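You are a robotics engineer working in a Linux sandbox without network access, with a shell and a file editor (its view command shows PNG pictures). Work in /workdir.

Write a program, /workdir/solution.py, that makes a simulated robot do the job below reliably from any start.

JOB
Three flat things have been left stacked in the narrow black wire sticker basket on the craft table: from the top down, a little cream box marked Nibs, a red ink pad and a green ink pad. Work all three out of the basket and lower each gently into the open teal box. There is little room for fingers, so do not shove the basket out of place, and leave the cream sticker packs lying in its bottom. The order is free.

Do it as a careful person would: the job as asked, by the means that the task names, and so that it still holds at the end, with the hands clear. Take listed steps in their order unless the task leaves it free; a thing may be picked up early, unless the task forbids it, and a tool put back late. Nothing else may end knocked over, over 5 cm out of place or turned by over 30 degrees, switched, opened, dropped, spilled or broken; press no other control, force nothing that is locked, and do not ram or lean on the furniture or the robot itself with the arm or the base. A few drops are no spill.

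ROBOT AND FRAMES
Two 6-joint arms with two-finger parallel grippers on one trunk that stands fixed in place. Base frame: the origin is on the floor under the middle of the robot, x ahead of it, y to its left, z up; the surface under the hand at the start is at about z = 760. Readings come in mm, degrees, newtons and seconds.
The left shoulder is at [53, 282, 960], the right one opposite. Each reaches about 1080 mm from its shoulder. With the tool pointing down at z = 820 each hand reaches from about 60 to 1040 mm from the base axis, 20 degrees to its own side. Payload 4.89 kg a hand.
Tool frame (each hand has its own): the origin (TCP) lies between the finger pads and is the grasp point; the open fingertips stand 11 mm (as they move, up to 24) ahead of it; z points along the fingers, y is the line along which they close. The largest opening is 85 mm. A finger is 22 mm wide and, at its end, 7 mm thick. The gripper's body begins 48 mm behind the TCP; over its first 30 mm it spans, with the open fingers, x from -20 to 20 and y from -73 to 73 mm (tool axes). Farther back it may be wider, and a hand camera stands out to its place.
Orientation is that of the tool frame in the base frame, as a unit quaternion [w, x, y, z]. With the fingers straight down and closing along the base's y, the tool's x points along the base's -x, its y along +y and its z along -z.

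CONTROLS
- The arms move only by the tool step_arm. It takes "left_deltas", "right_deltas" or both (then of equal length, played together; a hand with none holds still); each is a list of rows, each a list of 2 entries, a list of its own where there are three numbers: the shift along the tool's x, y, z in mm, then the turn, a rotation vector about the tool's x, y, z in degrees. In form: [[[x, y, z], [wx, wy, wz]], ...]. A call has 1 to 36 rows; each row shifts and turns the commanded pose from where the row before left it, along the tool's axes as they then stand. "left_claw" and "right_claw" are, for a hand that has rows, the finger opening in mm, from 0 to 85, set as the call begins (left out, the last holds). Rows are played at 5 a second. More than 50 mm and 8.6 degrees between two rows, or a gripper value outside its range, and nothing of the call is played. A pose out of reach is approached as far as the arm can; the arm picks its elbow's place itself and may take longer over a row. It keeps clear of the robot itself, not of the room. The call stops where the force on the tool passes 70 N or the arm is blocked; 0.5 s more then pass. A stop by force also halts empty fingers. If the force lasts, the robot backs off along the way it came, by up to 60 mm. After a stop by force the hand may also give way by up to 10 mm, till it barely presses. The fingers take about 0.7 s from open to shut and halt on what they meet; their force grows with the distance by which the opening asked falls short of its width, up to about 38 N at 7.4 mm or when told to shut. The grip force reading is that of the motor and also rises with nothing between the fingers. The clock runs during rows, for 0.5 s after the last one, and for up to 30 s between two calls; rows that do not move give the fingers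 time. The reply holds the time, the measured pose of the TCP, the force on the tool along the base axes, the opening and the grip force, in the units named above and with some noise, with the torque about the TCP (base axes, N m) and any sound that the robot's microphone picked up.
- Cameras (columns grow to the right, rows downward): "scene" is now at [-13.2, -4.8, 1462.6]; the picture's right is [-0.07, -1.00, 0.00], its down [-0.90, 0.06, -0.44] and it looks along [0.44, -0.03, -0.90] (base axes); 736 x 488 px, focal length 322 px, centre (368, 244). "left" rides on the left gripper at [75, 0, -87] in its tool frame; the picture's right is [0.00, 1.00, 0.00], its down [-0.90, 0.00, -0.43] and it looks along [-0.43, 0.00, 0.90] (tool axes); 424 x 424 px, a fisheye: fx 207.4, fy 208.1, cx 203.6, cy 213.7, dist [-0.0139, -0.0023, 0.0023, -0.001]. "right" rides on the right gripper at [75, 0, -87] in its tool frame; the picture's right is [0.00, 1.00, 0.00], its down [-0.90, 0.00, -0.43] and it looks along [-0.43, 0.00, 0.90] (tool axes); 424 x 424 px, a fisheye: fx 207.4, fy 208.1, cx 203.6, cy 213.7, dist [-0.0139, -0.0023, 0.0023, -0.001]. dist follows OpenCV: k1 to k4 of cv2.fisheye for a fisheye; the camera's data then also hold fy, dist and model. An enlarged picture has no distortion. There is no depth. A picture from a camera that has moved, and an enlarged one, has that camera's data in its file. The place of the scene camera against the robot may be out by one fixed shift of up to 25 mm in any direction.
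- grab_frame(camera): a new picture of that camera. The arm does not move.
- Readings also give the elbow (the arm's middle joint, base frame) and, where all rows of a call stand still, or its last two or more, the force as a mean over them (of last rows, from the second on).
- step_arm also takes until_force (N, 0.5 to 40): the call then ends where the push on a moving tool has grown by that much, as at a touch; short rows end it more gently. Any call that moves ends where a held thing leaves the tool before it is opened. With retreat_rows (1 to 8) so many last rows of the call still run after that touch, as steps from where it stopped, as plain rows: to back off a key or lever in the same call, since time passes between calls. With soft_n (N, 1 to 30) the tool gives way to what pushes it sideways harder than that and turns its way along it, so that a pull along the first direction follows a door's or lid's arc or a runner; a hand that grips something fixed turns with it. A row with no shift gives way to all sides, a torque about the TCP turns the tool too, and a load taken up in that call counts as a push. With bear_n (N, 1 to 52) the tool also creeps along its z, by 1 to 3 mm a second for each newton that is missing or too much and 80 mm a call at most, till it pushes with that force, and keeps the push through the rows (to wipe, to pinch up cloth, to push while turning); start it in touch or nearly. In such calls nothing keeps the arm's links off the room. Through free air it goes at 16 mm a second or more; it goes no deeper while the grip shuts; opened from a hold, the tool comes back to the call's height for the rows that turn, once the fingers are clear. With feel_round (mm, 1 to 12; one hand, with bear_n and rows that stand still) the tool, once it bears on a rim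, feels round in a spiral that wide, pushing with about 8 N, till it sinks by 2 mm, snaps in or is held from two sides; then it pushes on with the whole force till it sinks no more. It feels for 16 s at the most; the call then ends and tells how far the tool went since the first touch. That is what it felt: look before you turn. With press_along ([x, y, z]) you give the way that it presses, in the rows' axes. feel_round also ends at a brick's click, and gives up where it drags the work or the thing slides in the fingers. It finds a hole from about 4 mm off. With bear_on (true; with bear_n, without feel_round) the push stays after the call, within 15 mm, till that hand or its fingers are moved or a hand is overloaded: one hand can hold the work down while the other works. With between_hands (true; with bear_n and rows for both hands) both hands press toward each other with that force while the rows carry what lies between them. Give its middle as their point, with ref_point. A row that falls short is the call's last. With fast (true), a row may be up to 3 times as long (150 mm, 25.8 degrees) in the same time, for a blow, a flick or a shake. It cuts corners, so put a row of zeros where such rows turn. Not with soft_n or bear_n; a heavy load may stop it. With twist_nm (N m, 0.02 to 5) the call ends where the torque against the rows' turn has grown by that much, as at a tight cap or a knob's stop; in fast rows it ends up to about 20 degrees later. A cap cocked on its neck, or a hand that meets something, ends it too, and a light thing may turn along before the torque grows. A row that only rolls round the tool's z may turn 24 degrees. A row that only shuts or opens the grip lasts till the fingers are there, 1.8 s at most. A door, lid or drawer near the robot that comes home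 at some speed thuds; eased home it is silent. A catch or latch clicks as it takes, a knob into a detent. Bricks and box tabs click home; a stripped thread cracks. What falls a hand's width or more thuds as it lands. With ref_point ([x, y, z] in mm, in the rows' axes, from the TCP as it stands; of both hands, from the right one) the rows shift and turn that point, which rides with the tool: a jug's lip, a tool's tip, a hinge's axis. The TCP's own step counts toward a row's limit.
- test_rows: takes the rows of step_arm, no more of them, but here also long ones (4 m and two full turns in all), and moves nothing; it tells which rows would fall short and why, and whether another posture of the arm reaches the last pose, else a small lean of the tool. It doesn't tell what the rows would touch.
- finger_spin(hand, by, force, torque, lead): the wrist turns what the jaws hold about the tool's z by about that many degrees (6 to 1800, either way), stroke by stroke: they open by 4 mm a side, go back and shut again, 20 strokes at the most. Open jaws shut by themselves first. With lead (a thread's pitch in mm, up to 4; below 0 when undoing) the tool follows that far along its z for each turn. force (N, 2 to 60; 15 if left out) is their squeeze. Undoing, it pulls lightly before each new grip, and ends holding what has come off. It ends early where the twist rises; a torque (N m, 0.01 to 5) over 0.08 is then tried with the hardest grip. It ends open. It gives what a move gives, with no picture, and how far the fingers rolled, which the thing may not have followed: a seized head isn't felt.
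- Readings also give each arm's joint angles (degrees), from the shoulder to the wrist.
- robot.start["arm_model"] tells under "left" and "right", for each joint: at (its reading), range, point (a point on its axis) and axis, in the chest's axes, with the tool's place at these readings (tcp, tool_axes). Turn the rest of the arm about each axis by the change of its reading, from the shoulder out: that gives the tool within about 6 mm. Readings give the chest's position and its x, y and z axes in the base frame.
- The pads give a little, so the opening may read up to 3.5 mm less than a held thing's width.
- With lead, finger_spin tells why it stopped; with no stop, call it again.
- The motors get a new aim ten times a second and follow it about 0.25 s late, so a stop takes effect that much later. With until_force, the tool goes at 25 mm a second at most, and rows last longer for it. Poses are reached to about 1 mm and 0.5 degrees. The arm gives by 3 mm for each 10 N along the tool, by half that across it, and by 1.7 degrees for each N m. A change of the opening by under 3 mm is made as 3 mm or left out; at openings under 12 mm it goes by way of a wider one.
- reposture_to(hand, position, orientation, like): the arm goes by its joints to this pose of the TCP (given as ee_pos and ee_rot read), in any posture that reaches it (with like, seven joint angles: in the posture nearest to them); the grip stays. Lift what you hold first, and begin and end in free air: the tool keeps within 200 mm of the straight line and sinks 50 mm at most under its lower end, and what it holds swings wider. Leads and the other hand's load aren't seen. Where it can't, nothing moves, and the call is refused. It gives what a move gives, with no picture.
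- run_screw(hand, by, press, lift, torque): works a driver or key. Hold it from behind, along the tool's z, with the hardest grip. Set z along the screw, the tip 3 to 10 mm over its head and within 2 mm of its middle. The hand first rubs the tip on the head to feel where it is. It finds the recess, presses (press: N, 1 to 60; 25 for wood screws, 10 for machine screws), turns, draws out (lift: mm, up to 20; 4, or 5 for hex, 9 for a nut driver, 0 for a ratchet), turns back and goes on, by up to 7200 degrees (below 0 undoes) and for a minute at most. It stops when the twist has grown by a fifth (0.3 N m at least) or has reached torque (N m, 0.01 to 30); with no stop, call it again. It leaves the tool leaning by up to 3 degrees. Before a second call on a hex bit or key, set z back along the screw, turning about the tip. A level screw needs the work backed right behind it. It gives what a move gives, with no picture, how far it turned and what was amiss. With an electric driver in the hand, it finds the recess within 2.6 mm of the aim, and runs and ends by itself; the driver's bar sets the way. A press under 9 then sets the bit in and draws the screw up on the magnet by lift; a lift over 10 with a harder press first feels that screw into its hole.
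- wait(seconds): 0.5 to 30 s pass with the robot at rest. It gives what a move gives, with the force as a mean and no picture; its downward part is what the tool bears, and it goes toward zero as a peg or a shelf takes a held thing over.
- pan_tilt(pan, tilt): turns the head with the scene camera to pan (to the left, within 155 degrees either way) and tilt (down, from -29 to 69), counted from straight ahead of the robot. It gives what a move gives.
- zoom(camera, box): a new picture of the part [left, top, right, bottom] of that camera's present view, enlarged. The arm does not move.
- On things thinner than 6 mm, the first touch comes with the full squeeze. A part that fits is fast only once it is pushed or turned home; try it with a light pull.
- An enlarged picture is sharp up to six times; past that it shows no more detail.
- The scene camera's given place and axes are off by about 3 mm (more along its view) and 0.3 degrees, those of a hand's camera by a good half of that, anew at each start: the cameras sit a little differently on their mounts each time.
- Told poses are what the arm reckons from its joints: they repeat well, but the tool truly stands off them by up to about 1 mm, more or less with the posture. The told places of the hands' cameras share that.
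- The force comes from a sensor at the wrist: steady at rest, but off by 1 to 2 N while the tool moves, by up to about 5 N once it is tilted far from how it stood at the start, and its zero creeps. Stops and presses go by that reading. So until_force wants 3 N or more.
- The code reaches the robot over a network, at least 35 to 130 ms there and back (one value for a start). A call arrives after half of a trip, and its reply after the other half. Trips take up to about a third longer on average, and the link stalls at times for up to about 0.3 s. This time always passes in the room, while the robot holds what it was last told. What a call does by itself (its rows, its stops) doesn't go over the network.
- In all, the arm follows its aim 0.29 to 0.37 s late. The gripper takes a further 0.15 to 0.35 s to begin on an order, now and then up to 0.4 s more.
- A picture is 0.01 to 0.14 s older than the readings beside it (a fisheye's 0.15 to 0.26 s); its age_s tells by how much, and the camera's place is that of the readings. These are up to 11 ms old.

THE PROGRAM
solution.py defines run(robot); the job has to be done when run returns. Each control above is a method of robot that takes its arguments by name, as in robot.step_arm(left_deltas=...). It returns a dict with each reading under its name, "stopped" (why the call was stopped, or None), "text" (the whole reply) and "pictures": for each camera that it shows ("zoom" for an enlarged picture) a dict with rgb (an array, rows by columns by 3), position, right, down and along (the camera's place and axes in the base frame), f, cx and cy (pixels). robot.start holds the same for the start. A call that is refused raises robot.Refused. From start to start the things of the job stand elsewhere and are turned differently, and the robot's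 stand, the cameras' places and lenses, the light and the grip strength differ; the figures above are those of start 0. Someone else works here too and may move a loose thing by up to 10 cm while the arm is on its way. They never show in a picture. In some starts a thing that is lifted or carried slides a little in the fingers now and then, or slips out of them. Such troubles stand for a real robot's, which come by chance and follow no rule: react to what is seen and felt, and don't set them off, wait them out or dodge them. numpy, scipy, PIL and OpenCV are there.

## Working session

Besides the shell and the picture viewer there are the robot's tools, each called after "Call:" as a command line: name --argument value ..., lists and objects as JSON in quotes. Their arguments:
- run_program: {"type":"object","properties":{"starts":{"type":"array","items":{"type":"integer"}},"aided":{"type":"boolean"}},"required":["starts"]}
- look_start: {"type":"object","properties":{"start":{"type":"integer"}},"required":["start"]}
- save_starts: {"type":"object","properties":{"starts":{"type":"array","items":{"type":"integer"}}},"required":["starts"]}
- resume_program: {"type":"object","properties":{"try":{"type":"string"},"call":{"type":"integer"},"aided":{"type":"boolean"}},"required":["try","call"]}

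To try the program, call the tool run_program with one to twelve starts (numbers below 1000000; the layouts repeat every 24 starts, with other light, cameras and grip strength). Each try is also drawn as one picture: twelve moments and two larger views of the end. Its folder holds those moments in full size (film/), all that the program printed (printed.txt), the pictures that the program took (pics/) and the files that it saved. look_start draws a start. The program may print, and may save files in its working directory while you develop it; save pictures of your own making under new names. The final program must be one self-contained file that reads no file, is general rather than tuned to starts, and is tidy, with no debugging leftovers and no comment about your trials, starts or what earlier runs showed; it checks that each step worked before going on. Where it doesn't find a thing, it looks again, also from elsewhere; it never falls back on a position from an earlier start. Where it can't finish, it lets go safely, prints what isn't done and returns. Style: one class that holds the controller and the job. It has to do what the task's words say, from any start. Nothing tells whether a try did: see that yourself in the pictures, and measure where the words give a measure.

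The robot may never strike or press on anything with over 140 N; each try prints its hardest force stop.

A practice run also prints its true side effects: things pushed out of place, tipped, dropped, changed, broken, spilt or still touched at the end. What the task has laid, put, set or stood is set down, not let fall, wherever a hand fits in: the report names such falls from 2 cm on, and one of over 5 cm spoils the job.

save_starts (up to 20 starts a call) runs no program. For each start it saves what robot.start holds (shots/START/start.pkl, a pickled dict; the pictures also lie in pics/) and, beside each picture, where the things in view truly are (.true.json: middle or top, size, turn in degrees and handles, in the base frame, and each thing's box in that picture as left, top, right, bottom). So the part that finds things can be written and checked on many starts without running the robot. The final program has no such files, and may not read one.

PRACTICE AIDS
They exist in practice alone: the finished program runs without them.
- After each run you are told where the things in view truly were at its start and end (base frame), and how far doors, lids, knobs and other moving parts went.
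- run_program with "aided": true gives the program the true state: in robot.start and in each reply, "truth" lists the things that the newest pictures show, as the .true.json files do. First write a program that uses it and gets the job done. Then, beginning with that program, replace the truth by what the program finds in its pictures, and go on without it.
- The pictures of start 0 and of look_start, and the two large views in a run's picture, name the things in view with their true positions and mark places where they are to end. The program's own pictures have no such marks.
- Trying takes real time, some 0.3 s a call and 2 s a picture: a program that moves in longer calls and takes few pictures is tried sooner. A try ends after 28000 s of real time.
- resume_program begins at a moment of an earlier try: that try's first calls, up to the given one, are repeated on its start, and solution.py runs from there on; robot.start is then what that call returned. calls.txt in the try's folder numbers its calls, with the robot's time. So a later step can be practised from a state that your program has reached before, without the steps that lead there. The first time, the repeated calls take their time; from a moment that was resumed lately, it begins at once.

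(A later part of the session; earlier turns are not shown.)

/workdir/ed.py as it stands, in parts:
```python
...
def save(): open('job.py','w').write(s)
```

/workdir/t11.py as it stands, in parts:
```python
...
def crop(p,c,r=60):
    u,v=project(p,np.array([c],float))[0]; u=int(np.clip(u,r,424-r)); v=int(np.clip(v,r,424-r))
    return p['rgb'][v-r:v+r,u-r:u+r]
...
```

Call:
run_program --starts '[228,229,230,231,232,233,234,235,236,237,238,239]'

```text
start 228: the program ran to its end; ended at 137 s after 96 calls; force stops 0; side effects: none; picture: runs/055_start228/film.png
truly, at the start (base frame, mm): tin of nibs middle [370.0, 130.0, 830.0], turned 90.0 degrees; open gift box middle [416.0, -89.0, 800.0], turned -87.0 degrees; red ink pad middle [370.0, 130.0, 814.0], turned -180.0 degrees; green ink pad middle [370.0, 130.0, 799.0], turned -180.0 degrees; thick notebook middle [655.0, -35.0, 877.0], turned 100.0 degrees; sage notebook middle [620.0, 129.0, 864.0], turned 128.0 degrees; sage notebook middle [610.0, 121.0, 864.0], turned 128.0 degrees; corner rounder lever middle [404.0, -404.0, 1082.0], turned to -0.0 degrees (shut 0.0, open 82.0); sage notebook middle [600.0, 114.0, 864.0], turned 128.0 degrees; box of push pins middle [510.0, 160.0, 787.0], turned 95.0 degrees; corner rounder ram middle [422.0, -450.0, 987.0], slid to -0.0 (shut 0.0, open 70.0); wire easel middle [611.0, 122.0, 825.0], turned 128.0 degrees; wire basket middle [375.0, 125.0, 795.0], turned 90.0 degrees; sticker pack middle [375.0, 125.0, 785.0], turned 90.0 degrees; sticker pack middle [375.0, 125.0, 771.0], turned 88.0 degrees; corner rounder die middle [422.0, -450.0, 872.0], slid to -0.0 (shut 0.0, open 34.0)
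truly, at the end (base frame, mm): tin of nibs middle [416.0, -88.0, 772.0], turned 11.0 degrees; open gift box middle [416.0, -89.0, 800.0], turned -87.0 degrees; red ink pad middle [416.0, -89.0, 787.0], turned 101.0 degrees; green ink pad middle [416.0, -88.0, 802.0], turned 101.0 degrees; thick notebook middle [655.0, -35.0, 877.0], turned 100.0 degrees; sage notebook middle [600.0, 114.0, 864.0], turned 128.0 degrees; wire basket middle [375.0, 128.0, 795.0], turned 90.0 degrees; sticker pack middle [375.0, 129.0, 785.0], turned 90.0 degrees; sage notebook middle [610.0, 121.0, 864.0], turned 128.0 degrees; sticker pack middle [375.0, 129.0, 771.0], turned 88.0 degrees; sage notebook middle [620.0, 129.0, 864.0], turned 128.0 degrees; corner rounder lever middle [404.0, -404.0, 1082.0], turned to -0.0 degrees (shut 0.0, open 82.0); box of push pins middle [510.0, 160.0, 787.0], turned 95.0 degrees; wire easel middle [611.0, 122.0, 825.0], turned 128.0 degrees; corner rounder ram middle [422.0, -450.0, 987.0], slid to -0.0 (shut 0.0, open 70.0); eyelet setter lever middle [394.0, -634.0, 1068.0], turned to -0.0 degrees (shut 0.0, open 82.0)
truly, parts that move: corner rounder lever turns from 0 (shut) to 82 (open) degrees: -0 at the start, -0 to -0 on the way, -0 at the end; corner rounder ram slides from 0 (shut) to 70 (open) mm: -0 at the start, -0 to -0 on the way, -0 at the end; corner rounder die slides from 0 (shut) to 34 (open) mm: -0 at the start, -0 to -0 on the way, -0 at the end; eyelet setter lever turns from 0 (shut) to 82 (open) degrees: -0 at the start, -0 to -0 on the way, -0 at the end; eyelet setter ram slides from 0 (shut) to 70 (open) mm: -0 at the start, -0 to -0 on the way, -0 at the end
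All three things lie in the teal box.

start 229: the program ran to its end; ended at 162 s after 110 calls; force stops 0; side effects: none; picture: runs/055_start229/film.png
truly, at the start (base frame, mm): tin of nibs middle [720.0, -30.0, 830.0], turned -180.0 degrees; open gift box middle [956.0, 14.0, 800.0], turned -91.0 degrees; red ink pad middle [720.0, -30.0, 814.0], turned -90.0 degrees; green ink pad middle [720.0, -30.0, 799.0], turned -90.0 degrees; sage notebook middle [721.0, 220.0, 864.0], turned -142.0 degrees; sage notebook middle [729.0, 210.0, 864.0], turned -142.0 degrees; sage notebook middle [736.0, 200.0, 864.0], turned -142.0 degrees; box of push pins middle [690.0, 110.0, 787.0], turned -175.0 degrees; wire easel middle [728.0, 211.0, 825.0], turned -142.0 degrees; wire basket middle [725.0, -25.0, 795.0], turned -180.0 degrees
truly, at the end (base frame, mm): tin of nibs middle [956.0, 11.0, 772.0], turned -170.0 degrees; open gift box middle [957.0, 14.0, 800.0], turned -91.0 degrees; red ink pad middle [955.0, 13.0, 787.0], turned -6.0 degrees; green ink pad middle [956.0, 14.0, 802.0], turned -6.0 degrees; wire basket middle [725.0, -25.0, 795.0], turned -180.0 degrees; sticker pack middle [725.0, -25.0, 785.0], turned -180.0 degrees; sticker pack middle [725.0, -25.0, 771.0], turned 178.0 degrees; sage notebook middle [736.0, 200.0, 864.0], turned -142.0 degrees; thick notebook middle [885.0, 255.0, 877.0], turned -170.0 degrees; sage notebook middle [729.0, 210.0, 864.0], turned -142.0 degrees; sage notebook middle [721.0, 220.0, 864.0], turned -142.0 degrees; box of push pins middle [690.0, 110.0, 787.0], turned -175.0 degrees; wire easel middle [728.0, 211.0, 825.0], turned -142.0 degrees; corner rounder lever middle [1254.0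, 4.0, 1082.0], turned to -0.0 degrees (shut 0.0, open 82.0); corner rounder ram middle [1300.0, 22.0, 987.0], slid to -0.0 (shut 0.0, open 70.0)
truly, parts that move: corner rounder lever turns from 0 (shut) to 82 (open) degrees: -0 at the start, -0 to -0 on the way, -0 at the end; corner rounder ram slides from 0 (shut) to 70 (open) mm: -0 at the start, -0 to -0 on the way, -0 at the end; corner rounder die slides from 0 (shut) to 34 (open) mm: -0 at the start, -0 to -0 on the way, -0 at the end
All three things lie in the teal box.

start 230: the program ran to its end; ended at 161 s after 111 calls; force stops 0; side effects: none; picture: runs/055_start230/film.png
truly, at the start (base frame, mm): tin of nibs middle [320.0, 130.0, 830.0], turned 90.0 degrees; open gift box middle [380.0, -161.0, 800.0], turned 150.0 degrees; red ink pad middle [320.0, 130.0, 814.0], turned -180.0 degrees; green ink pad middle [320.0, 130.0, 799.0], turned -180.0 degrees; corner rounder lever middle [354.0, -404.0, 1082.0], turned to -0.0 degrees (shut 0.0, open 82.0); thick notebook middle [605.0, -35.0, 877.0], turned 100.0 degrees; corner rounder ram middle [372.0, -450.0, 987.0], slid to -0.0 (shut 0.0, open 70.0); sage notebook middle [570.0, 129.0, 864.0], turned 128.0 degrees; sage notebook middle [560.0, 121.0, 864.0], turned 128.0 degrees; sage notebook middle [550.0, 114.0, 864.0], turned 128.0 degrees; corner rounder die middle [372.0, -450.0, 872.0], slid to -0.0 (shut 0.0, open 34.0); box of push pins middle [460.0, 160.0, 787.0], turned 95.0 degrees; wire easel middle [561.0, 122.0, 825.0], turned 128.0 degrees; corner rounder middle [369.0, -450.0, 869.0], turned 90.0 degrees; memo pad middle [700.0, -390.0, 764.0], turned 86.0 degrees
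truly, at the end (base frame, mm): tin of nibs middle [381.0, -166.0, 772.0], turned 11.0 degrees; open gift box middle [380.0, -161.0, 800.0], turned 150.0 degrees; red ink pad middle [380.0, -163.0, 787.0], turned 101.0 degrees; green ink pad middle [378.0, -162.0, 802.0], turned 102.0 degrees; thick notebook middle [605.0, -35.0, 877.0], turned 100.0 degrees; corner rounder lever middle [354.0, -404.0, 1082.0], turned to -0.0 degrees (shut 0.0, open 82.0); sage notebook middle [550.0, 114.0, 864.0], turned 128.0 degrees; sage notebook middle [560.0, 121.0, 864.0], turned 128.0 degrees; wire basket middle [325.0, 125.0, 795.0], turned 90.0 degrees; sticker pack middle [325.0, 125.0, 785.0], turned 91.0 degrees; sage notebook middle [570.0, 129.0, 864.0], turned 128.0 degrees; sticker pack middle [325.0, 126.0, 771.0], turned 88.0 degrees; corner rounder ram middle [372.0, -450.0, 987.0], slid to -0.0 (shut 0.0, open 70.0); box of push pins middle [460.0, 160.0, 787.0], turned 95.0 degrees; corner rounder die middle [372.0, -450.0, 872.0], slid to -0.0 (shut 0.0, open 34.0); wire easel middle [561.0, 122.0, 825.0], turned 128.0 degrees
truly, parts that move: corner rounder lever turns from 0 (shut) to 82 (open) degrees: -0 at the start, -0 to -0 on the way, -0 at the end; corner rounder ram slides from 0 (shut) to 70 (open) mm: -0 at the start, -0 to -0 on the way, -0 at the end; corner rounder die slides from 0 (shut) to 34 (open) mm: -0 at the start, -0 to -0 on the way, -0 at the end; eyelet setter lever turns from 0 (shut) to 82 (open) degrees: -0 at the start, -0 to -0 on the way, -0 at the end
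green ink pad: it slipped from the fingers; looking again
All three things lie in the teal box.

start 231: the program ran to its end; ended at 132 s after 94 calls; force stops 0; side effects: none; picture: runs/055_start231/film.png
truly, at the start (base frame, mm): tin of nibs middle [320.0, 130.0, 830.0], turned 90.0 degrees; open gift box middle [409.0, -136.0, 800.0], turned -133.0 degrees; red ink pad middle [320.0, 130.0, 814.0], turned -180.0 degrees; green ink pad middle [320.0, 130.0, 799.0], turned -180.0 degrees; sage notebook middle [570.0, 129.0, 864.0], turned 128.0 degrees; sage notebook middle [560.0, 121.0, 864.0], turned 128.0 degrees; sage notebook middle [550.0, 114.0, 864.0], turned 128.0 degrees; thick notebook middle [605.0, -35.0, 877.0], turned 100.0 degrees; corner rounder lever middle [354.0, -404.0, 1082.0], turned to -0.0 degrees (shut 0.0, open 82.0); wire easel middle [561.0, 122.0, 825.0], turned 128.0 degrees; box of push pins middle [460.0, 160.0, 787.0], turned 95.0 degrees; corner rounder ram middle [372.0, -450.0, 987.0], slid to -0.0 (shut 0.0, open 70.0); corner rounder die middle [372.0, -450.0, 872.0], slid to -0.0 (shut 0.0, open 34.0); memo pad middle [700.0, -390.0, 764.0], turned 86.0 degrees; wire basket middle [325.0, 125.0, 795.0], turned 90.0 degrees; sticker pack middle [325.0, 125.0, 785.0], turned 90.0 degrees
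truly, at the end (base frame, mm): tin of nibs middle [407.0, -136.0, 772.0], turned 17.0 degrees; open gift box middle [409.0, -136.0, 800.0], turned -133.0 degrees; red ink pad middle [411.0, -135.0, 787.0], turned 108.0 degrees; green ink pad middle [411.0, -135.0, 802.0], turned 108.0 degrees; thick notebook middle [605.0, -35.0, 877.0], turned 100.0 degrees; sage notebook middle [550.0, 114.0, 864.0], turned 128.0 degrees; sage notebook middle [560.0, 121.0, 864.0], turned 128.0 degrees; sage notebook middle [570.0, 129.0, 864.0], turned 128.0 degrees; wire basket middle [325.0, 127.0, 795.0], turned 90.0 degrees; sticker pack middle [325.0, 127.0, 785.0], turned 90.0 degrees; sticker pack middle [325.0, 128.0, 771.0], turned 88.0 degrees; box of push pins middle [460.0, 160.0, 787.0], turned 95.0 degrees; wire easel middle [561.0, 122.0, 825.0], turned 128.0 degrees; corner rounder lever middle [354.0, -404.0, 1082.0], turned to -0.0 degrees (shut 0.0, open 82.0); corner rounder ram middle [372.0, -450.0, 987.0], slid to -0.0 (shut 0.0, open 70.0); eyelet setter lever middle [344.0, -634.0, 1068.0], turned to -0.0 degrees (shut 0.0, open 82.0)
truly, parts that move: corner rounder lever turns from 0 (shut) to 82 (open) degrees: -0 at the start, -0 to -0 on the way, -0 at the end; corner rounder ram slides from 0 (shut) to 70 (open) mm: -0 at the start, -0 to -0 on the way, -0 at the end; corner rounder die slides from 0 (shut) to 34 (open) mm: -0 at the start, -0 to -0 on the way, -0 at the end; eyelet setter lever turns from 0 (shut) to 82 (open) degrees: -0 at the start, -0 to -0 on the way, -0 at the end
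All three things lie in the teal box.

start 232: the program ran to its end; ended at 138 s after 94 calls; force stops 0; side effects: none; picture: runs/055_start232/film.png
truly, at the start (base frame, mm): tin of nibs middle [370.0, 130.0, 830.0], turned 90.0 degrees; open gift box middle [496.0, -219.0, 800.0], turned -19.0 degrees; red ink pad middle [370.0, 130.0, 814.0], turned -180.0 degrees; green ink pad middle [370.0, 130.0, 799.0], turned -180.0 degrees; corner rounder lever middle [404.0, -404.0, 1082.0], turned to -0.0 degrees (shut 0.0, open 82.0); sage notebook middle [620.0, 129.0, 864.0], turned 128.0 degrees; sage notebook middle [610.0, 121.0, 864.0], turned 128.0 degrees; sage notebook middle [600.0, 114.0, 864.0], turned 128.0 degrees; corner rounder ram middle [422.0, -450.0, 987.0], slid to -0.0 (shut 0.0, open 70.0); box of push pins middle [510.0, 160.0, 787.0], turned 95.0 degrees; wire easel middle [611.0, 122.0, 825.0], turned 128.0 degrees; thick notebook middle [655.0, -35.0, 877.0], turned 100.0 degrees; corner rounder die middle [422.0, -450.0, 872.0], slid to -0.0 (shut 0.0, open 34.0); wire basket middle [375.0, 125.0, 795.0], turned 90.0 degrees; sticker pack middle [375.0, 125.0, 785.0], turned 90.0 degrees; sticker pack middle [375.0, 125.0, 771.0], turned 88.0 degrees
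truly, at the end (base frame, mm): tin of nibs middle [496.0, -223.0, 772.0], turned 19.0 degrees; open gift box middle [496.0, -219.0, 800.0], turned -19.0 degrees; red ink pad middle [497.0, -220.0, 787.0], turned 109.0 degrees; green ink pad middle [496.0, -219.0, 802.0], turned 109.0 degrees; thick notebook middle [655.0, -35.0, 877.0], turned 100.0 degrees; corner rounder lever middle [404.0, -404.0, 1082.0], turned to -0.0 degrees (shut 0.0, open 82.0); corner rounder ram middle [422.0, -450.0, 987.0], slid to -0.0 (shut 0.0, open 70.0); sage notebook middle [600.0, 114.0, 864.0], turned 128.0 degrees; corner rounder die middle [422.0, -450.0, 872.0], slid to -0.0 (shut 0.0, open 34.0); sage notebook middle [610.0, 121.0, 864.0], turned 128.0 degrees; sage notebook middle [620.0, 129.0, 864.0], turned 128.0 degrees; corner rounder middle [419.0, -450.0, 869.0], turned 90.0 degrees; eyelet setter lever middle [394.0, -634.0, 1068.0], turned to -0.0 degrees (shut 0.0, open 82.0); wire easel middle [611.0, 122.0, 825.0], turned 128.0 degrees; wire basket middle [375.0, 125.0, 795.0], turned 90.0 degrees; sticker pack middle [375.0, 127.0, 785.0], turned 90.0 degrees
truly, parts that move: corner rounder lever turns from 0 (shut) to 82 (open) degrees: -0 at the start, -0 to -0 on the way, -0 at the end; corner rounder ram slides from 0 (shut) to 70 (open) mm: -0 at the start, -0 to -0 on the way, -0 at the end; corner rounder die slides from 0 (shut) to 34 (open) mm: -0 at the start, -0 to -0 on the way, -0 at the end; eyelet setter lever turns from 0 (shut) to 82 (open) degrees: -0 at the start, -0 to -0 on the way, -0 at the end; eyelet setter ram slides from 0 (shut) to 70 (open) mm: -0 at the start, -0 to -0 on the way, -0 at the end
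All three things lie in the teal box.

start 233: the program ran to its end; ended at 171 s after 117 calls; force stops 0; side effects: gift box open was pushed out of place; picture: runs/055_start233/film.png
truly, at the start (base frame, mm): tin of nibs middle [320.0, 130.0, 830.0], turned 90.0 degrees; open gift box middle [432.0, -190.0, 800.0], turned -118.0 degrees; red ink pad middle [320.0, 130.0, 814.0], turned -180.0 degrees; green ink pad middle [320.0, 130.0, 799.0], turned -180.0 degrees; sage notebook middle [570.0, 129.0, 864.0], turned 128.0 degrees; sage notebook middle [560.0, 121.0, 864.0], turned 128.0 degrees; sage notebook middle [550.0, 114.0, 864.0], turned 128.0 degrees; corner rounder lever middle [354.0, -404.0, 1082.0], turned to -0.0 degrees (shut 0.0, open 82.0); corner rounder ram middle [372.0, -450.0, 987.0], slid to -0.0 (shut 0.0, open 70.0); wire easel middle [561.0, 122.0, 825.0], turned 128.0 degrees; thick notebook middle [605.0, -35.0, 877.0], turned 100.0 degrees; box of push pins middle [460.0, 160.0, 787.0], turned 95.0 degrees; corner rounder die middle [372.0, -450.0, 872.0], slid to -0.0 (shut 0.0, open 34.0); memo pad middle [700.0, -390.0, 764.0], turned 86.0 degrees; wire basket middle [325.0, 125.0, 795.0], turned 90.0 degrees; sticker pack middle [325.0, 125.0, 785.0], turned 90.0 degrees
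truly, at the end (base frame, mm): tin of nibs middle [450.0, -240.0, 772.0], turned 19.0 degrees; open gift box middle [450.0, -243.0, 800.0], turned -119.0 degrees; red ink pad middle [449.0, -242.0, 787.0], turned 108.0 degrees; green ink pad middle [450.0, -244.0, 802.0], turned -71.0 degrees; thick notebook middle [605.0, -35.0, 877.0], turned 100.0 degrees; corner rounder lever middle [354.0, -404.0, 1082.0], turned to -0.0 degrees (shut 0.0, open 82.0); corner rounder ram middle [372.0, -450.0, 987.0], slid to 0.0 (shut 0.0, open 70.0); corner rounder die middle [372.0, -450.0, 872.0], slid to -0.0 (shut 0.0, open 34.0); sage notebook middle [550.0, 114.0, 864.0], turned 128.0 degrees; corner rounder middle [369.0, -450.0, 869.0], turned 90.0 degrees; sage notebook middle [560.0, 121.0, 864.0], turned 128.0 degrees; sage notebook middle [570.0, 129.0, 864.0], turned 128.0 degrees; wire easel middle [561.0, 122.0, 825.0], turned 128.0 degrees; eyelet setter lever middle [344.0, -634.0, 1068.0], turned to -0.0 degrees (shut 0.0, open 82.0); wire basket middle [325.0, 128.0, 795.0], turned 90.0 degrees; sticker pack middle [326.0, 131.0, 785.0], turned 90.0 degrees
truly, parts that move: corner rounder lever turns from 0 (shut) to 82 (open) degrees: -0 at the start, -0 to -0 on the way, -0 at the end; corner rounder ram slides from 0 (shut) to 70 (open) mm: -0 at the start, -0 to -0 on the way, 0 at the end; corner rounder die slides from 0 (shut) to 34 (open) mm: -0 at the start, -0 to -0 on the way, -0 at the end; eyelet setter lever turns from 0 (shut) to 82 (open) degrees: -0 at the start, -0 to -0 on the way, -0 at the end; eyelet setter die slides from 0 (shut) to 34 (open) mm: -0 at the start, -0 to -0 on the way, -0 at the end
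green ink pad: it slipped from the fingers; looking again
All three things lie in the teal box.

start 234: the program ran to its end; ended at 137 s after 94 calls; force stops 0; side effects: none; picture: runs/055_start234/film.png
truly, at the start (base frame, mm): tin of nibs middle [320.0, 130.0, 830.0], turned 90.0 degrees; open gift box middle [418.0, -142.0, 800.0], turned 85.0 degrees; red ink pad middle [320.0, 130.0, 814.0], turned -180.0 degrees; green ink pad middle [320.0, 130.0, 799.0], turned -180.0 degrees; thick notebook middle [605.0, -35.0, 877.0], turned 100.0 degrees; sage notebook middle [570.0, 129.0, 864.0], turned 128.0 degrees; sage notebook middle [560.0, 121.0, 864.0], turned 128.0 degrees; sage notebook middle [550.0, 114.0, 864.0], turned 128.0 degrees; corner rounder lever middle [354.0, -404.0, 1082.0], turned to -0.0 degrees (shut 0.0, open 82.0); box of push pins middle [460.0, 160.0, 787.0], turned 95.0 degrees; corner rounder ram middle [372.0, -450.0, 987.0], slid to -0.0 (shut 0.0, open 70.0); wire easel middle [561.0, 122.0, 825.0], turned 128.0 degrees; corner rounder die middle [372.0, -450.0, 872.0], slid to -0.0 (shut 0.0, open 34.0); wire basket middle [325.0, 125.0, 795.0], turned 90.0 degrees; sticker pack middle [325.0, 125.0, 785.0], turned 90.0 degrees; memo pad middle [700.0, -390.0, 764.0], turned 86.0 degrees
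truly, at the end (base frame, mm): tin of nibs middle [418.0, -141.0, 772.0], turned 19.0 degrees; open gift box middle [418.0, -142.0, 800.0], turned 85.0 degrees; red ink pad middle [417.0, -141.0, 787.0], turned 109.0 degrees; green ink pad middle [419.0, -141.0, 802.0], turned 109.0 degrees; thick notebook middle [605.0, -35.0, 877.0], turned 100.0 degrees; sage notebook middle [550.0, 114.0, 864.0], turned 128.0 degrees; sage notebook middle [560.0, 121.0, 864.0], turned 128.0 degrees; sage notebook middle [570.0, 129.0, 864.0], turned 128.0 degrees; wire basket middle [325.0, 128.0, 795.0], turned 90.0 degrees; sticker pack middle [326.0, 129.0, 785.0], turned 90.0 degrees; box of push pins middle [460.0, 160.0, 787.0], turned 95.0 degrees; sticker pack middle [326.0, 129.0, 771.0], turned 88.0 degrees; corner rounder lever middle [354.0, -404.0, 1082.0], turned to -0.0 degrees (shut 0.0, open 82.0); wire easel middle [561.0, 122.0, 825.0], turned 128.0 degrees; corner rounder ram middle [372.0, -450.0, 987.0], slid to -0.0 (shut 0.0, open 70.0); corner rounder die middle [372.0, -450.0, 872.0], slid to -0.0 (shut 0.0, open 34.0)
truly, parts that move: corner rounder lever turns from 0 (shut) to 82 (open) degrees: -0 at the start, -0 to -0 on the way, -0 at the end; corner rounder ram slides from 0 (shut) to 70 (open) mm: -0 at the start, -0 to -0 on the way, -0 at the end; corner rounder die slides from 0 (shut) to 34 (open) mm: -0 at the start, -0 to -0 on the way, -0 at the end; eyelet setter lever turns from 0 (shut) to 82 (open) degrees: -0 at the start, -0 to -0 on the way, -0 at the end
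All three things lie in the teal box.

start 235: the program ran to its end; ended at 136 s after 93 calls; force stops 0; side effects: none; picture: runs/055_start235/film.png
truly, at the start (base frame, mm): tin of nibs middle [320.0, 130.0, 830.0], turned 90.0 degrees; open gift box middle [384.0, -248.0, 800.0], turned -82.0 degrees; red ink pad middle [320.0, 130.0, 814.0], turned -180.0 degrees; green ink pad middle [320.0, 130.0, 799.0], turned -180.0 degrees; sage notebook middle [560.0, 121.0, 864.0], turned 128.0 degrees; sage notebook middle [550.0, 114.0, 864.0], turned 128.0 degrees; sage notebook middle [570.0, 129.0, 864.0], turned 128.0 degrees; corner rounder lever middle [354.0, -404.0, 1082.0], turned to -0.0 degrees (shut 0.0, open 82.0); corner rounder ram middle [372.0, -450.0, 987.0], slid to -0.0 (shut 0.0, open 70.0); thick notebook middle [605.0, -35.0, 877.0], turned 100.0 degrees; wire easel middle [560.0, 122.0, 825.0], turned 128.0 degrees; memo pad middle [700.0, -390.0, 764.0], turned 86.0 degrees; box of push pins middle [460.0, 160.0, 787.0], turned 95.0 degrees; corner rounder die middle [373.0, -450.0, 872.0], slid to -0.0 (shut 0.0, open 34.0); memo pad middle [710.0, -500.0, 764.0], turned 89.0 degrees; wire basket middle [325.0, 125.0, 795.0], turned 90.0 degrees
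truly, at the end (base frame, mm): tin of nibs middle [383.0, -249.0, 772.0], turned 9.0 degrees; open gift box middle [384.0, -248.0, 800.0], turned -82.0 degrees; red ink pad middle [383.0, -249.0, 787.0], turned 99.0 degrees; green ink pad middle [383.0, -249.0, 802.0], turned 99.0 degrees; corner rounder lever middle [354.0, -404.0, 1082.0], turned to -0.0 degrees (shut 0.0, open 82.0); corner rounder ram middle [372.0, -450.0, 987.0], slid to -0.0 (shut 0.0, open 70.0); corner rounder die middle [373.0, -450.0, 872.0], slid to -0.0 (shut 0.0, open 34.0); thick notebook middle [605.0, -35.0, 877.0], turned 100.0 degrees; corner rounder middle [369.0, -450.0, 869.0], turned 90.0 degrees; sage notebook middle [550.0, 114.0, 864.0], turned 128.0 degrees; sage notebook middle [560.0, 121.0, 864.0], turned 128.0 degrees; wire basket middle [325.0, 125.0, 795.0], turned 90.0 degrees; sticker pack middle [325.0, 125.0, 785.0], turned 90.0 degrees; sage notebook middle [570.0, 129.0, 864.0], turned 128.0 degrees; sticker pack middle [325.0, 126.0, 771.0], turned 88.0 degrees; eyelet setter lever middle [345.0, -634.0, 1068.0], turned to -0.0 degrees (shut 0.0, open 82.0)
truly, parts that move: corner rounder lever turns from 0 (shut) to 82 (open) degrees: -0 at the start, -0 to -0 on the way, -0 at the end; corner rounder ram slides from 0 (shut) to 70 (open) mm: -0 at the start, -0 to -0 on the way, -0 at the end; corner rounder die slides from 0 (shut) to 34 (open) mm: -0 at the start, -0 to -0 on the way, -0 at the end; eyelet setter lever turns from 0 (shut) to 82 (open) degrees: -0 at the start, -0 to -0 on the way, -0 at the end; eyelet setter die slides from 0 (shut) to 34 (open) mm: -0 at the start, -0 to -0 on the way, -0 at the end; eyelet setter ram slides from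 0 (shut) to 70 (open) mm: -0 at the start, -0 to -0 on the way, -0 at the end
All three things lie in the teal box.

start 236: the program ran to its end; ended at 143 s after 98 calls; force stops 0; side effects: none; picture: runs/055_start236/film.png
truly, at the start (base frame, mm): tin of nibs middle [417.0, 106.0, 830.0], turned 135.0 degrees; open gift box middle [709.0, -93.0, 800.0], turned -158.0 degrees; red ink pad middle [417.0, 106.0, 814.0], turned -135.0 degrees; green ink pad middle [417.0, 106.0, 799.0], turned -135.0 degrees; corner rounder lever middle [819.0, -247.0, 1082.0], turned to -0.0 degrees (shut 0.0, open 82.0); sage notebook middle [595.0, 282.0, 864.0], turned 173.0 degrees; sage notebook middle [593.0, 270.0, 864.0], turned 173.0 degrees; sage notebook middle [592.0, 257.0, 864.0], turned 173.0 degrees; corner rounder ram middle [864.0, -267.0, 987.0], slid to -0.0 (shut 0.0, open 70.0); thick notebook middle [735.0, 191.0, 877.0], turned 145.0 degrees; wire easel middle [593.0, 270.0, 825.0], turned 173.0 degrees; box of push pins middle [495.0, 226.0, 787.0], turned 140.0 degrees; corner rounder die middle [865.0, -267.0, 872.0], slid to -0.0 (shut 0.0, open 34.0); corner rounder middle [862.0, -269.0, 869.0], turned 135.0 degrees; eyelet setter lever middle [975.0, -417.0, 1068.0], turned to -0.0 degrees (shut 0.0, open 82.0); wire basket middle [424.0, 106.0, 795.0], turned 135.0 degrees
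truly, at the end (base frame, mm): tin of nibs middle [710.0, -93.0, 772.0], turned 55.0 degrees; open gift box middle [708.0, -94.0, 800.0], turned -158.0 degrees; red ink pad middle [711.0, -93.0, 787.0], turned 145.0 degrees; green ink pad middle [708.0, -95.0, 802.0], turned 145.0 degrees; corner rounder lever middle [819.0, -247.0, 1082.0], turned to -0.0 degrees (shut 0.0, open 82.0); thick notebook middle [735.0, 191.0, 877.0], turned 145.0 degrees; corner rounder ram middle [864.0, -267.0, 987.0], slid to -0.0 (shut 0.0, open 70.0); corner rounder die middle [865.0, -267.0, 872.0], slid to -0.0 (shut 0.0, open 34.0); sage notebook middle [592.0, 257.0, 864.0], turned 173.0 degrees; corner rounder middle [862.0, -269.0, 869.0], turned 135.0 degrees; sage notebook middle [593.0, 270.0, 864.0], turned 173.0 degrees; wire basket middle [424.0, 106.0, 795.0], turned 135.0 degrees; sticker pack middle [424.0, 108.0, 785.0], turned 135.0 degrees; sage notebook middle [595.0, 282.0, 864.0], turned 173.0 degrees; eyelet setter lever middle [975.0, -417.0, 1068.0], turned to -0.0 degrees (shut 0.0, open 82.0); sticker pack middle [423.0, 108.0, 771.0], turned 133.0 degrees
truly, parts that move: corner rounder lever turns from 0 (shut) to 82 (open) degrees: -0 at the start, -0 to -0 on the way, -0 at the end; corner rounder ram slides from 0 (shut) to 70 (open) mm: -0 at the start, -0 to -0 on the way, -0 at the end; corner rounder die slides from 0 (shut) to 34 (open) mm: -0 at the start, -0 to -0 on the way, -0 at the end; eyelet setter lever turns from 0 (shut) to 82 (open) degrees: -0 at the start, -0 to -0 on the way, -0 at the end; eyelet setter die slides from 0 (shut) to 34 (open) mm: -0 at the start, -0 to -0 on the way, -0 at the end; eyelet setter ram slides from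 0 (shut) to 70 (open) mm: -0 at the start, -0 to -0 on the way, -0 at the end
All three things lie in the teal box.

start 237: the program ran to its end; ended at 138 s after 96 calls; force stops 0; side effects: none; picture: runs/055_start237/film.png
truly, at the start (base frame, mm): tin of nibs middle [417.0, 106.0, 830.0], turned 135.0 degrees; open gift box middle [678.0, -74.0, 800.0], turned 6.0 degrees; red ink pad middle [417.0, 106.0, 814.0], turned -135.0 degrees; green ink pad middle [417.0, 106.0, 799.0], turned -135.0 degrees; sage notebook middle [593.0, 270.0, 864.0], turned 173.0 degrees; sage notebook middle [595.0, 282.0, 864.0], turned 173.0 degrees; sage notebook middle [592.0, 257.0, 864.0], turned 173.0 degrees; thick notebook middle [735.0, 191.0, 877.0], turned 145.0 degrees; corner rounder lever middle [819.0, -247.0, 1082.0], turned to -0.0 degrees (shut 0.0, open 82.0); wire easel middle [593.0, 270.0, 825.0], turned 173.0 degrees; box of push pins middle [495.0, 226.0, 787.0], turned 140.0 degrees; corner rounder ram middle [864.0, -267.0, 987.0], slid to -0.0 (shut 0.0, open 70.0); corner rounder die middle [865.0, -267.0, 872.0], slid to -0.0 (shut 0.0, open 34.0); wire basket middle [424.0, 106.0, 795.0], turned 135.0 degrees; sticker pack middle [424.0, 106.0, 785.0], turned 135.0 degrees; corner rounder middle [862.0, -269.0, 869.0], turned 135.0 degrees
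truly, at the end (base frame, mm): open gift box middle [679.0, -74.0, 800.0], turned 6.0 degrees; red ink pad middle [679.0, -78.0, 787.0], turned 145.0 degrees; green ink pad middle [677.0, -78.0, 802.0], turned 145.0 degrees; thick notebook middle [735.0, 191.0, 877.0], turned 145.0 degrees; corner rounder lever middle [819.0, -247.0, 1082.0], turned to -0.0 degrees (shut 0.0, open 82.0); corner rounder ram middle [864.0, -267.0, 987.0], slid to -0.0 (shut 0.0, open 70.0); sage notebook middle [592.0, 257.0, 864.0], turned 173.0 degrees; wire basket middle [424.0, 106.0, 795.0], turned 135.0 degrees; sticker pack middle [424.0, 107.0, 785.0], turned 135.0 degrees; sage notebook middle [593.0, 270.0, 864.0], turned 173.0 degrees; sticker pack middle [424.0, 107.0, 771.0], turned 133.0 degrees; sage notebook middle [595.0, 282.0, 864.0], turned 173.0 degrees; corner rounder die middle [865.0, -267.0, 872.0], slid to -0.0 (shut 0.0, open 34.0); box of push pins middle [495.0, 226.0, 787.0], turned 140.0 degrees; eyelet setter lever middle [975.0, -417.0, 1068.0], turned to -0.0 degrees (shut 0.0, open 82.0); corner rounder middle [862.0, -269.0, 869.0], turned 135.0 degrees
truly, parts that move: corner rounder lever turns from 0 (shut) to 82 (open) degrees: -0 at the start, -0 to -0 on the way, -0 at the end; corner rounder ram slides from 0 (shut) to 70 (open) mm: -0 at the start, -0 to -0 on the way, -0 at the end; corner rounder die slides from 0 (shut) to 34 (open) mm: -0 at the start, -0 to -0 on the way, -0 at the end; eyelet setter lever turns from 0 (shut) to 82 (open) degrees: -0 at the start, -0 to -0 on the way, -0 at the end
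All three things lie in the teal box.

start 238: the program ran to its end; ended at 128 s after 94 calls; force stops 0; side effects: none; picture: runs/055_start238/film.png
truly, at the start (base frame, mm): tin of nibs middle [320.0, 130.0, 830.0], turned 90.0 degrees; open gift box middle [372.0, -84.0, 800.0], turned 11.0 degrees; red ink pad middle [320.0, 130.0, 814.0], turned -180.0 degrees; green ink pad middle [320.0, 130.0, 799.0], turned -180.0 degrees; thick notebook middle [605.0, -35.0, 877.0], turned 100.0 degrees; corner rounder lever middle [354.0, -404.0, 1082.0], turned to -0.0 degrees (shut 0.0, open 82.0); sage notebook middle [550.0, 114.0, 864.0], turned 128.0 degrees; sage notebook middle [560.0, 121.0, 864.0], turned 128.0 degrees; sage notebook middle [570.0, 129.0, 864.0], turned 128.0 degrees; box of push pins middle [460.0, 160.0, 787.0], turned 95.0 degrees; corner rounder ram middle [372.0, -450.0, 987.0], slid to -0.0 (shut 0.0, open 70.0); wire easel middle [561.0, 122.0, 825.0], turned 128.0 degrees; wire basket middle [325.0, 125.0, 795.0], turned 90.0 degrees; sticker pack middle [325.0, 125.0, 785.0], turned 90.0 degrees; sticker pack middle [325.0, 125.0, 771.0], turned 88.0 degrees
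truly, at the end (base frame, mm): tin of nibs middle [372.0, -83.0, 772.0], turned 12.0 degrees; open gift box middle [372.0, -84.0, 800.0], turned 11.0 degrees; red ink pad middle [372.0, -84.0, 787.0], turned 103.0 degrees; green ink pad middle [372.0, -84.0, 802.0], turned 103.0 degrees; thick notebook middle [605.0, -35.0, 877.0], turned 100.0 degrees; sage notebook middle [550.0, 114.0, 864.0], turned 128.0 degrees; wire basket middle [325.0, 125.0, 795.0], turned 90.0 degrees; sticker pack middle [325.0, 127.0, 785.0], turned 90.0 degrees; sage notebook middle [560.0, 121.0, 864.0], turned 128.0 degrees; sticker pack middle [325.0, 127.0, 771.0], turned 87.0 degrees; sage notebook middle [570.0, 129.0, 864.0], turned 128.0 degrees; box of push pins middle [460.0, 160.0, 787.0], turned 95.0 degrees; wire easel middle [561.0, 122.0, 825.0], turned 128.0 degrees; corner rounder lever middle [354.0, -404.0, 1082.0], turned to -0.0 degrees (shut 0.0, open 82.0); corner rounder ram middle [372.0, -450.0, 987.0], slid to -0.0 (shut 0.0, open 70.0); eyelet setter lever middle [344.0, -634.0, 1068.0], turned to -0.0 degrees (shut 0.0, open 82.0)
truly, parts that move: corner rounder lever turns from 0 (shut) to 82 (open) degrees: -0 at the start, -0 to -0 on the way, -0 at the end; corner rounder ram slides from 0 (shut) to 70 (open) mm: -0 at the start, -0 to -0 on the way, -0 at the end; corner rounder die slides from 0 (shut) to 34 (open) mm: -0 at the start, -0 to -0 on the way, -0 at the end; eyelet setter lever turns from 0 (shut) to 82 (open) degrees: -0 at the start, -0 to -0 on the way, -0 at the end
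All three things lie in the teal box.

start 239: the program ran to its end; ended at 137 s after 93 calls; force stops 0; side effects: none; picture: runs/055_start239/film.png
truly, at the start (base frame, mm): tin of nibs middle [320.0, 130.0, 830.0], turned 90.0 degrees; open gift box middle [445.0, -120.0, 800.0], turned -62.0 degrees; red ink pad middle [320.0, 130.0, 814.0], turned -180.0 degrees; green ink pad middle [320.0, 130.0, 799.0], turned -180.0 degrees; thick notebook middle [605.0, -35.0, 877.0], turned 100.0 degrees; sage notebook middle [570.0, 129.0, 864.0], turned 128.0 degrees; sage notebook middle [560.0, 121.0, 864.0], turned 128.0 degrees; sage notebook middle [550.0, 114.0, 864.0], turned 128.0 degrees; corner rounder lever middle [354.0, -404.0, 1082.0], turned to -0.0 degrees (shut 0.0, open 82.0); wire easel middle [561.0, 122.0, 825.0], turned 128.0 degrees; box of push pins middle [460.0, 160.0, 787.0], turned 95.0 degrees; memo pad middle [700.0, -390.0, 764.0], turned 86.0 degrees; corner rounder ram middle [372.0, -450.0, 987.0], slid to -0.0 (shut 0.0, open 70.0); corner rounder die middle [372.0, -450.0, 872.0], slid to -0.0 (shut 0.0, open 34.0); wire basket middle [325.0, 125.0, 795.0], turned 90.0 degrees; sticker pack middle [325.0, 125.0, 785.0], turned 90.0 degrees
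truly, at the end (base frame, mm): tin of nibs middle [446.0, -121.0, 772.0], turned 26.0 degrees; open gift box middle [445.0, -120.0, 800.0], turned -62.0 degrees; red ink pad middle [446.0, -122.0, 787.0], turned 116.0 degrees; green ink pad middle [445.0, -121.0, 802.0], turned 116.0 degrees; thick notebook middle [605.0, -35.0, 877.0], turned 100.0 degrees; sage notebook middle [550.0, 114.0, 864.0], turned 128.0 degrees; sage notebook middle [560.0, 121.0, 864.0], turned 128.0 degrees; sage notebook middle [570.0, 129.0, 864.0], turned 128.0 degrees; box of push pins middle [460.0, 160.0, 787.0], turned 95.0 degrees; wire basket middle [325.0, 125.0, 795.0], turned 90.0 degrees; sticker pack middle [325.0, 126.0, 785.0], turned 90.0 degrees; wire easel middle [561.0, 122.0, 825.0], turned 128.0 degrees; sticker pack middle [325.0, 126.0, 771.0], turned 88.0 degrees; corner rounder lever middle [354.0, -404.0, 1082.0], turned to -0.0 degrees (shut 0.0, open 82.0); corner rounder ram middle [372.0, -450.0, 987.0], slid to -0.0 (shut 0.0, open 70.0); eyelet setter lever middle [344.0, -634.0, 1068.0], turned to -0.0 degrees (shut 0.0, open 82.0)
truly, parts that move: corner rounder lever turns from 0 (shut) to 82 (open) degrees: -0 at the start, -0 to -0 on the way, -0 at the end; corner rounder ram slides from 0 (shut) to 70 (open) mm: -0 at the start, -0 to -0 on the way, -0 at the end; corner rounder die slides from 0 (shut) to 34 (open) mm: -0 at the start, -0 to -0 on the way, -0 at the end; eyelet setter lever turns from 0 (shut) to 82 (open) degrees: -0 at the start, -0 to -0 on the way, -0 at the end
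All three things lie in the teal box.
```

View /workdir/runs/055_start233/film.png

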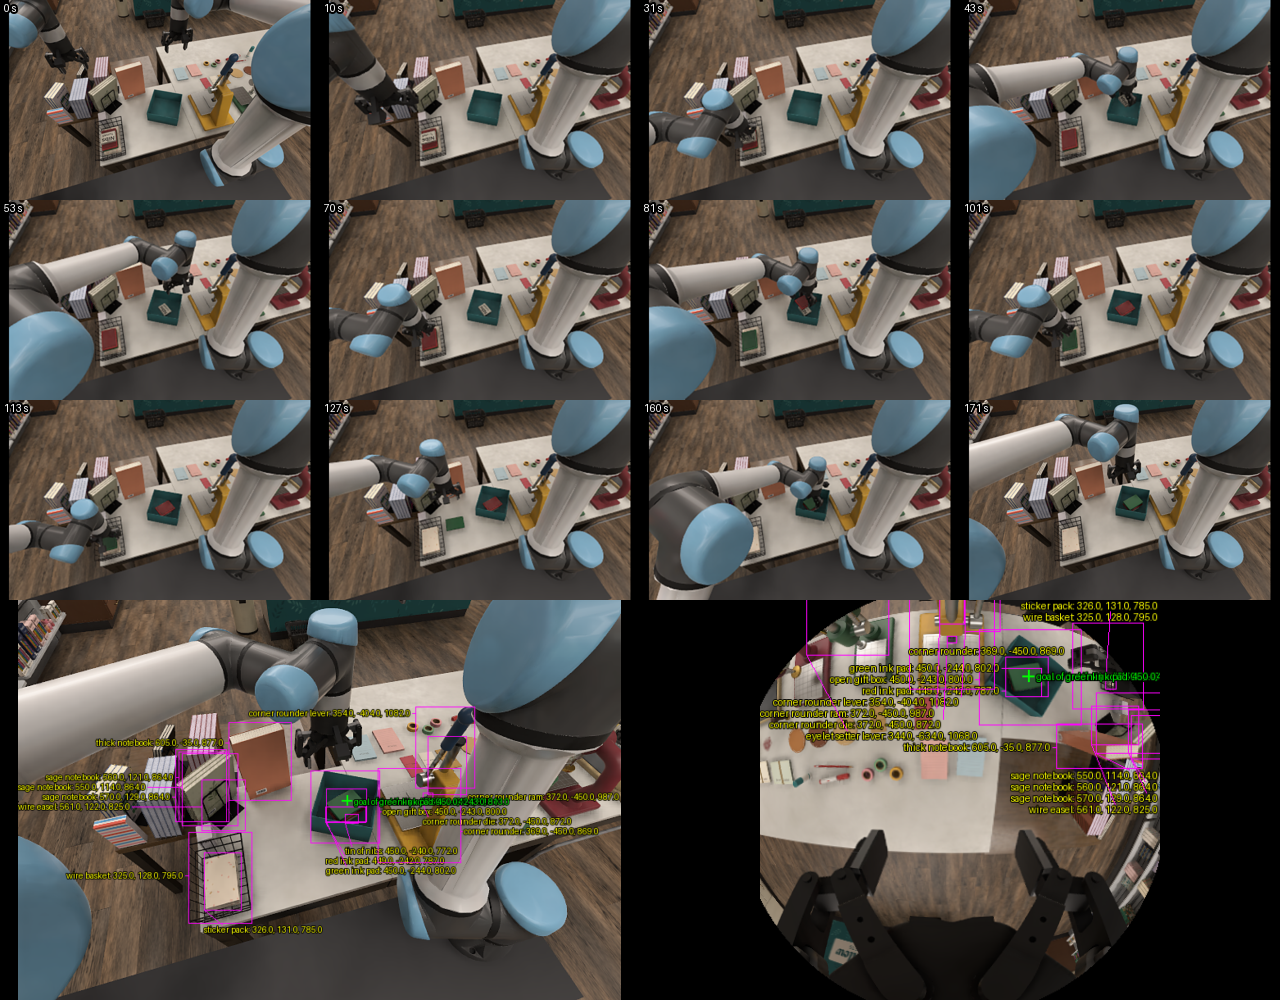

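```bash
cd /workdir && sed -n 76,118p runs/055_start233/calls.txt | tr '\n' ';'; ls runs/055_start233/pics | grep png | tr '\n' ' '
```

```text
76 105.8 s step_arm;77 106.7 s step_arm;78 108.7 s step_arm;79 108.8 s grab_frame;80 112.9 s step_arm;81 114.5 s step_arm;82 119.4 s step_arm;83 120.5 s step_arm;84 123.0 s step_arm;85 123.0 s grab_frame;86 124.1 s step_arm;87 124.2 s grab_frame;88 125.6 s step_arm;89 125.7 s grab_frame;90 127.1 s step_arm;91 127.2 s grab_frame;92 128.2 s step_arm;93 128.3 s grab_frame;94 129.7 s step_arm;95 129.8 s grab_frame;96 132.1 s step_arm;97 133.2 s step_arm;98 139.6 s step_arm;99 140.8 s step_arm;100 143.7 s step_arm;101 145.7 s step_arm;102 145.8 s grab_frame;103 151.1 s step_arm;104 153.3 s step_arm;105 156.8 s step_arm;106 156.8 s grab_frame;107 157.9 s step_arm;108 160.1 s step_arm;109 161.7 s step_arm;110 163.0 s step_arm;111 166.5 s step_arm;112 166.5 s grab_frame;113 167.6 s step_arm;114 167.6 s grab_frame;115 169.0 s step_arm;116 169.1 s grab_frame;117 170.8 s step_arm;000_left.png 000_right.png 000_scene.png 004_scene.png 006_left.png 009_left.png 011_left.png 014_left.png 016_left.png 019_left.png 021_left.png 029_left.png 035_left.png 042_left.png 045_left.png 047_left.png 049_left.png 052_left.png 054_left.png 063_left.png 069_left.png 076_left.png 078_left.png 080_left.png 083_left.png 085_left.png 087_left.png 096_left.png 104_left.png 106_left.png 108_left.png 111_left.png 113_left.png 115_left.png 123_left.png 128_left.png 135_left.png 137_left.png 140_left.png 
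```

```bash
cd /workdir && cp solution.py final_v6.py && cat > solution.py <<'E'
def run(robot):
    s = robot.start
    print(s['time_s'], s['left_ee_pos'], s['left_ee_rot'], s['left_opening'], s['left_grip_force'], s['left_wrist_force'], s['stopped'])
    print([l for l in s['text'].split('\n') if 'sound' in l or 'thud' in l or 'stop' in l])
    r = robot.grab_frame(camera='left')
    print([(t['name'], t['centre'], t['yaw'], t['tilt']) for t in r['truth'] if t['name'] in ('open gift box', 'green ink pad')])
E
```

```text
(no output)
```

Call:
resume_program --try "055_start233" --call 82 --aided true

```text
start 233: the program ran to its end; ended at 120 s after 1 calls; force stops 0; side effects: gift box open was pushed out of place; green pad is still touched; picture: runs/056_start233/film.png
truly, at the start (base frame, mm): tin of nibs middle [320.0, 130.0, 830.0], turned 90.0 degrees; open gift box middle [432.0, -190.0, 800.0], turned -118.0 degrees; red ink pad middle [320.0, 130.0, 814.0], turned -180.0 degrees; green ink pad middle [320.0, 130.0, 799.0], turned -180.0 degrees; sage notebook middle [570.0, 129.0, 864.0], turned 128.0 degrees; sage notebook middle [560.0, 121.0, 864.0], turned 128.0 degrees; sage notebook middle [550.0, 114.0, 864.0], turned 128.0 degrees; corner rounder lever middle [354.0, -404.0, 1082.0], turned to -0.0 degrees (shut 0.0, open 82.0); corner rounder ram middle [372.0, -450.0, 987.0], slid to -0.0 (shut 0.0, open 70.0); wire easel middle [561.0, 122.0, 825.0], turned 128.0 degrees; thick notebook middle [605.0, -35.0, 877.0], turned 100.0 degrees; box of push pins middle [460.0, 160.0, 787.0], turned 95.0 degrees; corner rounder die middle [372.0, -450.0, 872.0], slid to -0.0 (shut 0.0, open 34.0); memo pad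 middle [700.0, -390.0, 764.0], turned 86.0 degrees; wire basket middle [325.0, 125.0, 795.0], turned 90.0 degrees; sticker pack middle [325.0, 125.0, 785.0], turned 90.0 degrees
truly, at the end (base frame, mm): tin of nibs middle [450.0, -240.0, 772.0], turned 19.0 degrees; open gift box middle [450.0, -243.0, 800.0], turned -119.0 degrees; red ink pad middle [449.0, -242.0, 787.0], turned 108.0 degrees; green ink pad middle [407.0, -108.0, 834.0], turned 103.0 degrees; thick notebook middle [605.0, -35.0, 877.0], turned 100.0 degrees; sage notebook middle [550.0, 114.0, 864.0], turned 128.0 degrees; wire basket middle [325.0, 128.0, 795.0], turned 90.0 degrees; sticker pack middle [326.0, 131.0, 785.0], turned 90.0 degrees; sage notebook middle [560.0, 121.0, 864.0], turned 128.0 degrees; sticker pack middle [326.0, 131.0, 771.0], turned 87.0 degrees; sage notebook middle [570.0, 129.0, 864.0], turned 128.0 degrees; box of push pins middle [460.0, 160.0, 787.0], turned 95.0 degrees; wire easel middle [561.0, 122.0, 825.0], turned 128.0 degrees; corner rounder die middle [372.0, -450.0, 872.0], slid to -0.0 (shut 0.0, open 34.0); corner rounder middle [369.0, -450.0, 869.0], turned 90.0 degrees; corner rounder lever middle [354.0, -404.0, 1082.0], turned to -0.0 degrees (shut 0.0, open 82.0)
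truly, parts that move: corner rounder lever turns from 0 (shut) to 82 (open) degrees: -0 at the start, -0 to -0 on the way, -0 at the end; corner rounder ram slides from 0 (shut) to 70 (open) mm: -0 at the start, -0 to -0 on the way, -0 at the end; corner rounder die slides from 0 (shut) to 34 (open) mm: -0 at the start, -0 to -0 on the way, -0 at the end; eyelet setter lever turns from 0 (shut) to 82 (open) degrees: -0 at the start, -0 to -0 on the way, -0 at the end
119.4 [410.4, -126.5, 877.9] [-0.001, 0.583, 0.813, -0.001] 60.5 26.8 [-0.4, 1.5, -0.1] stopped in row 15 (left hand): the held thing left the tool; the commanded pose is now the measured one
['stopped in row 15 (left hand): the held thing left the tool; the commanded pose is now the measured one']
[('open gift box', [450.0, -243.0, 800.0], -119.0, 0), ('green ink pad', [407.0, -108.0, 834.0], 103.0, 35)]
```

```bash
cd /workdir && ls runs/056_start233/pics runs/056_start233/film; python - <<'E'
from PIL import Image
import glob
a=Image.open(sorted(glob.glob('runs/056_start233/pics/*left.png'))[-1]).resize((700,700))
f=Image.open('runs/056_start233/film.png'); b=f.crop((0,f.size[1]-400,640,f.size[1])).resize((1120,700))
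o=Image.new('RGB',(1820,700)); o.paste(a,(0,0)); o.paste(b,(700,0)); o.save('v233.png')
E
```

```text
runs/056_start233/film:
00_0s.png
01_14s.png
02_24s.png
03_37s.png
04_48s.png
05_59s.png
06_64s.png
07_75s.png
08_87s.png
09_101s.png
10_113s.png
11_120s.png

runs/056_start233/pics:
104_left.json
104_left.png
```

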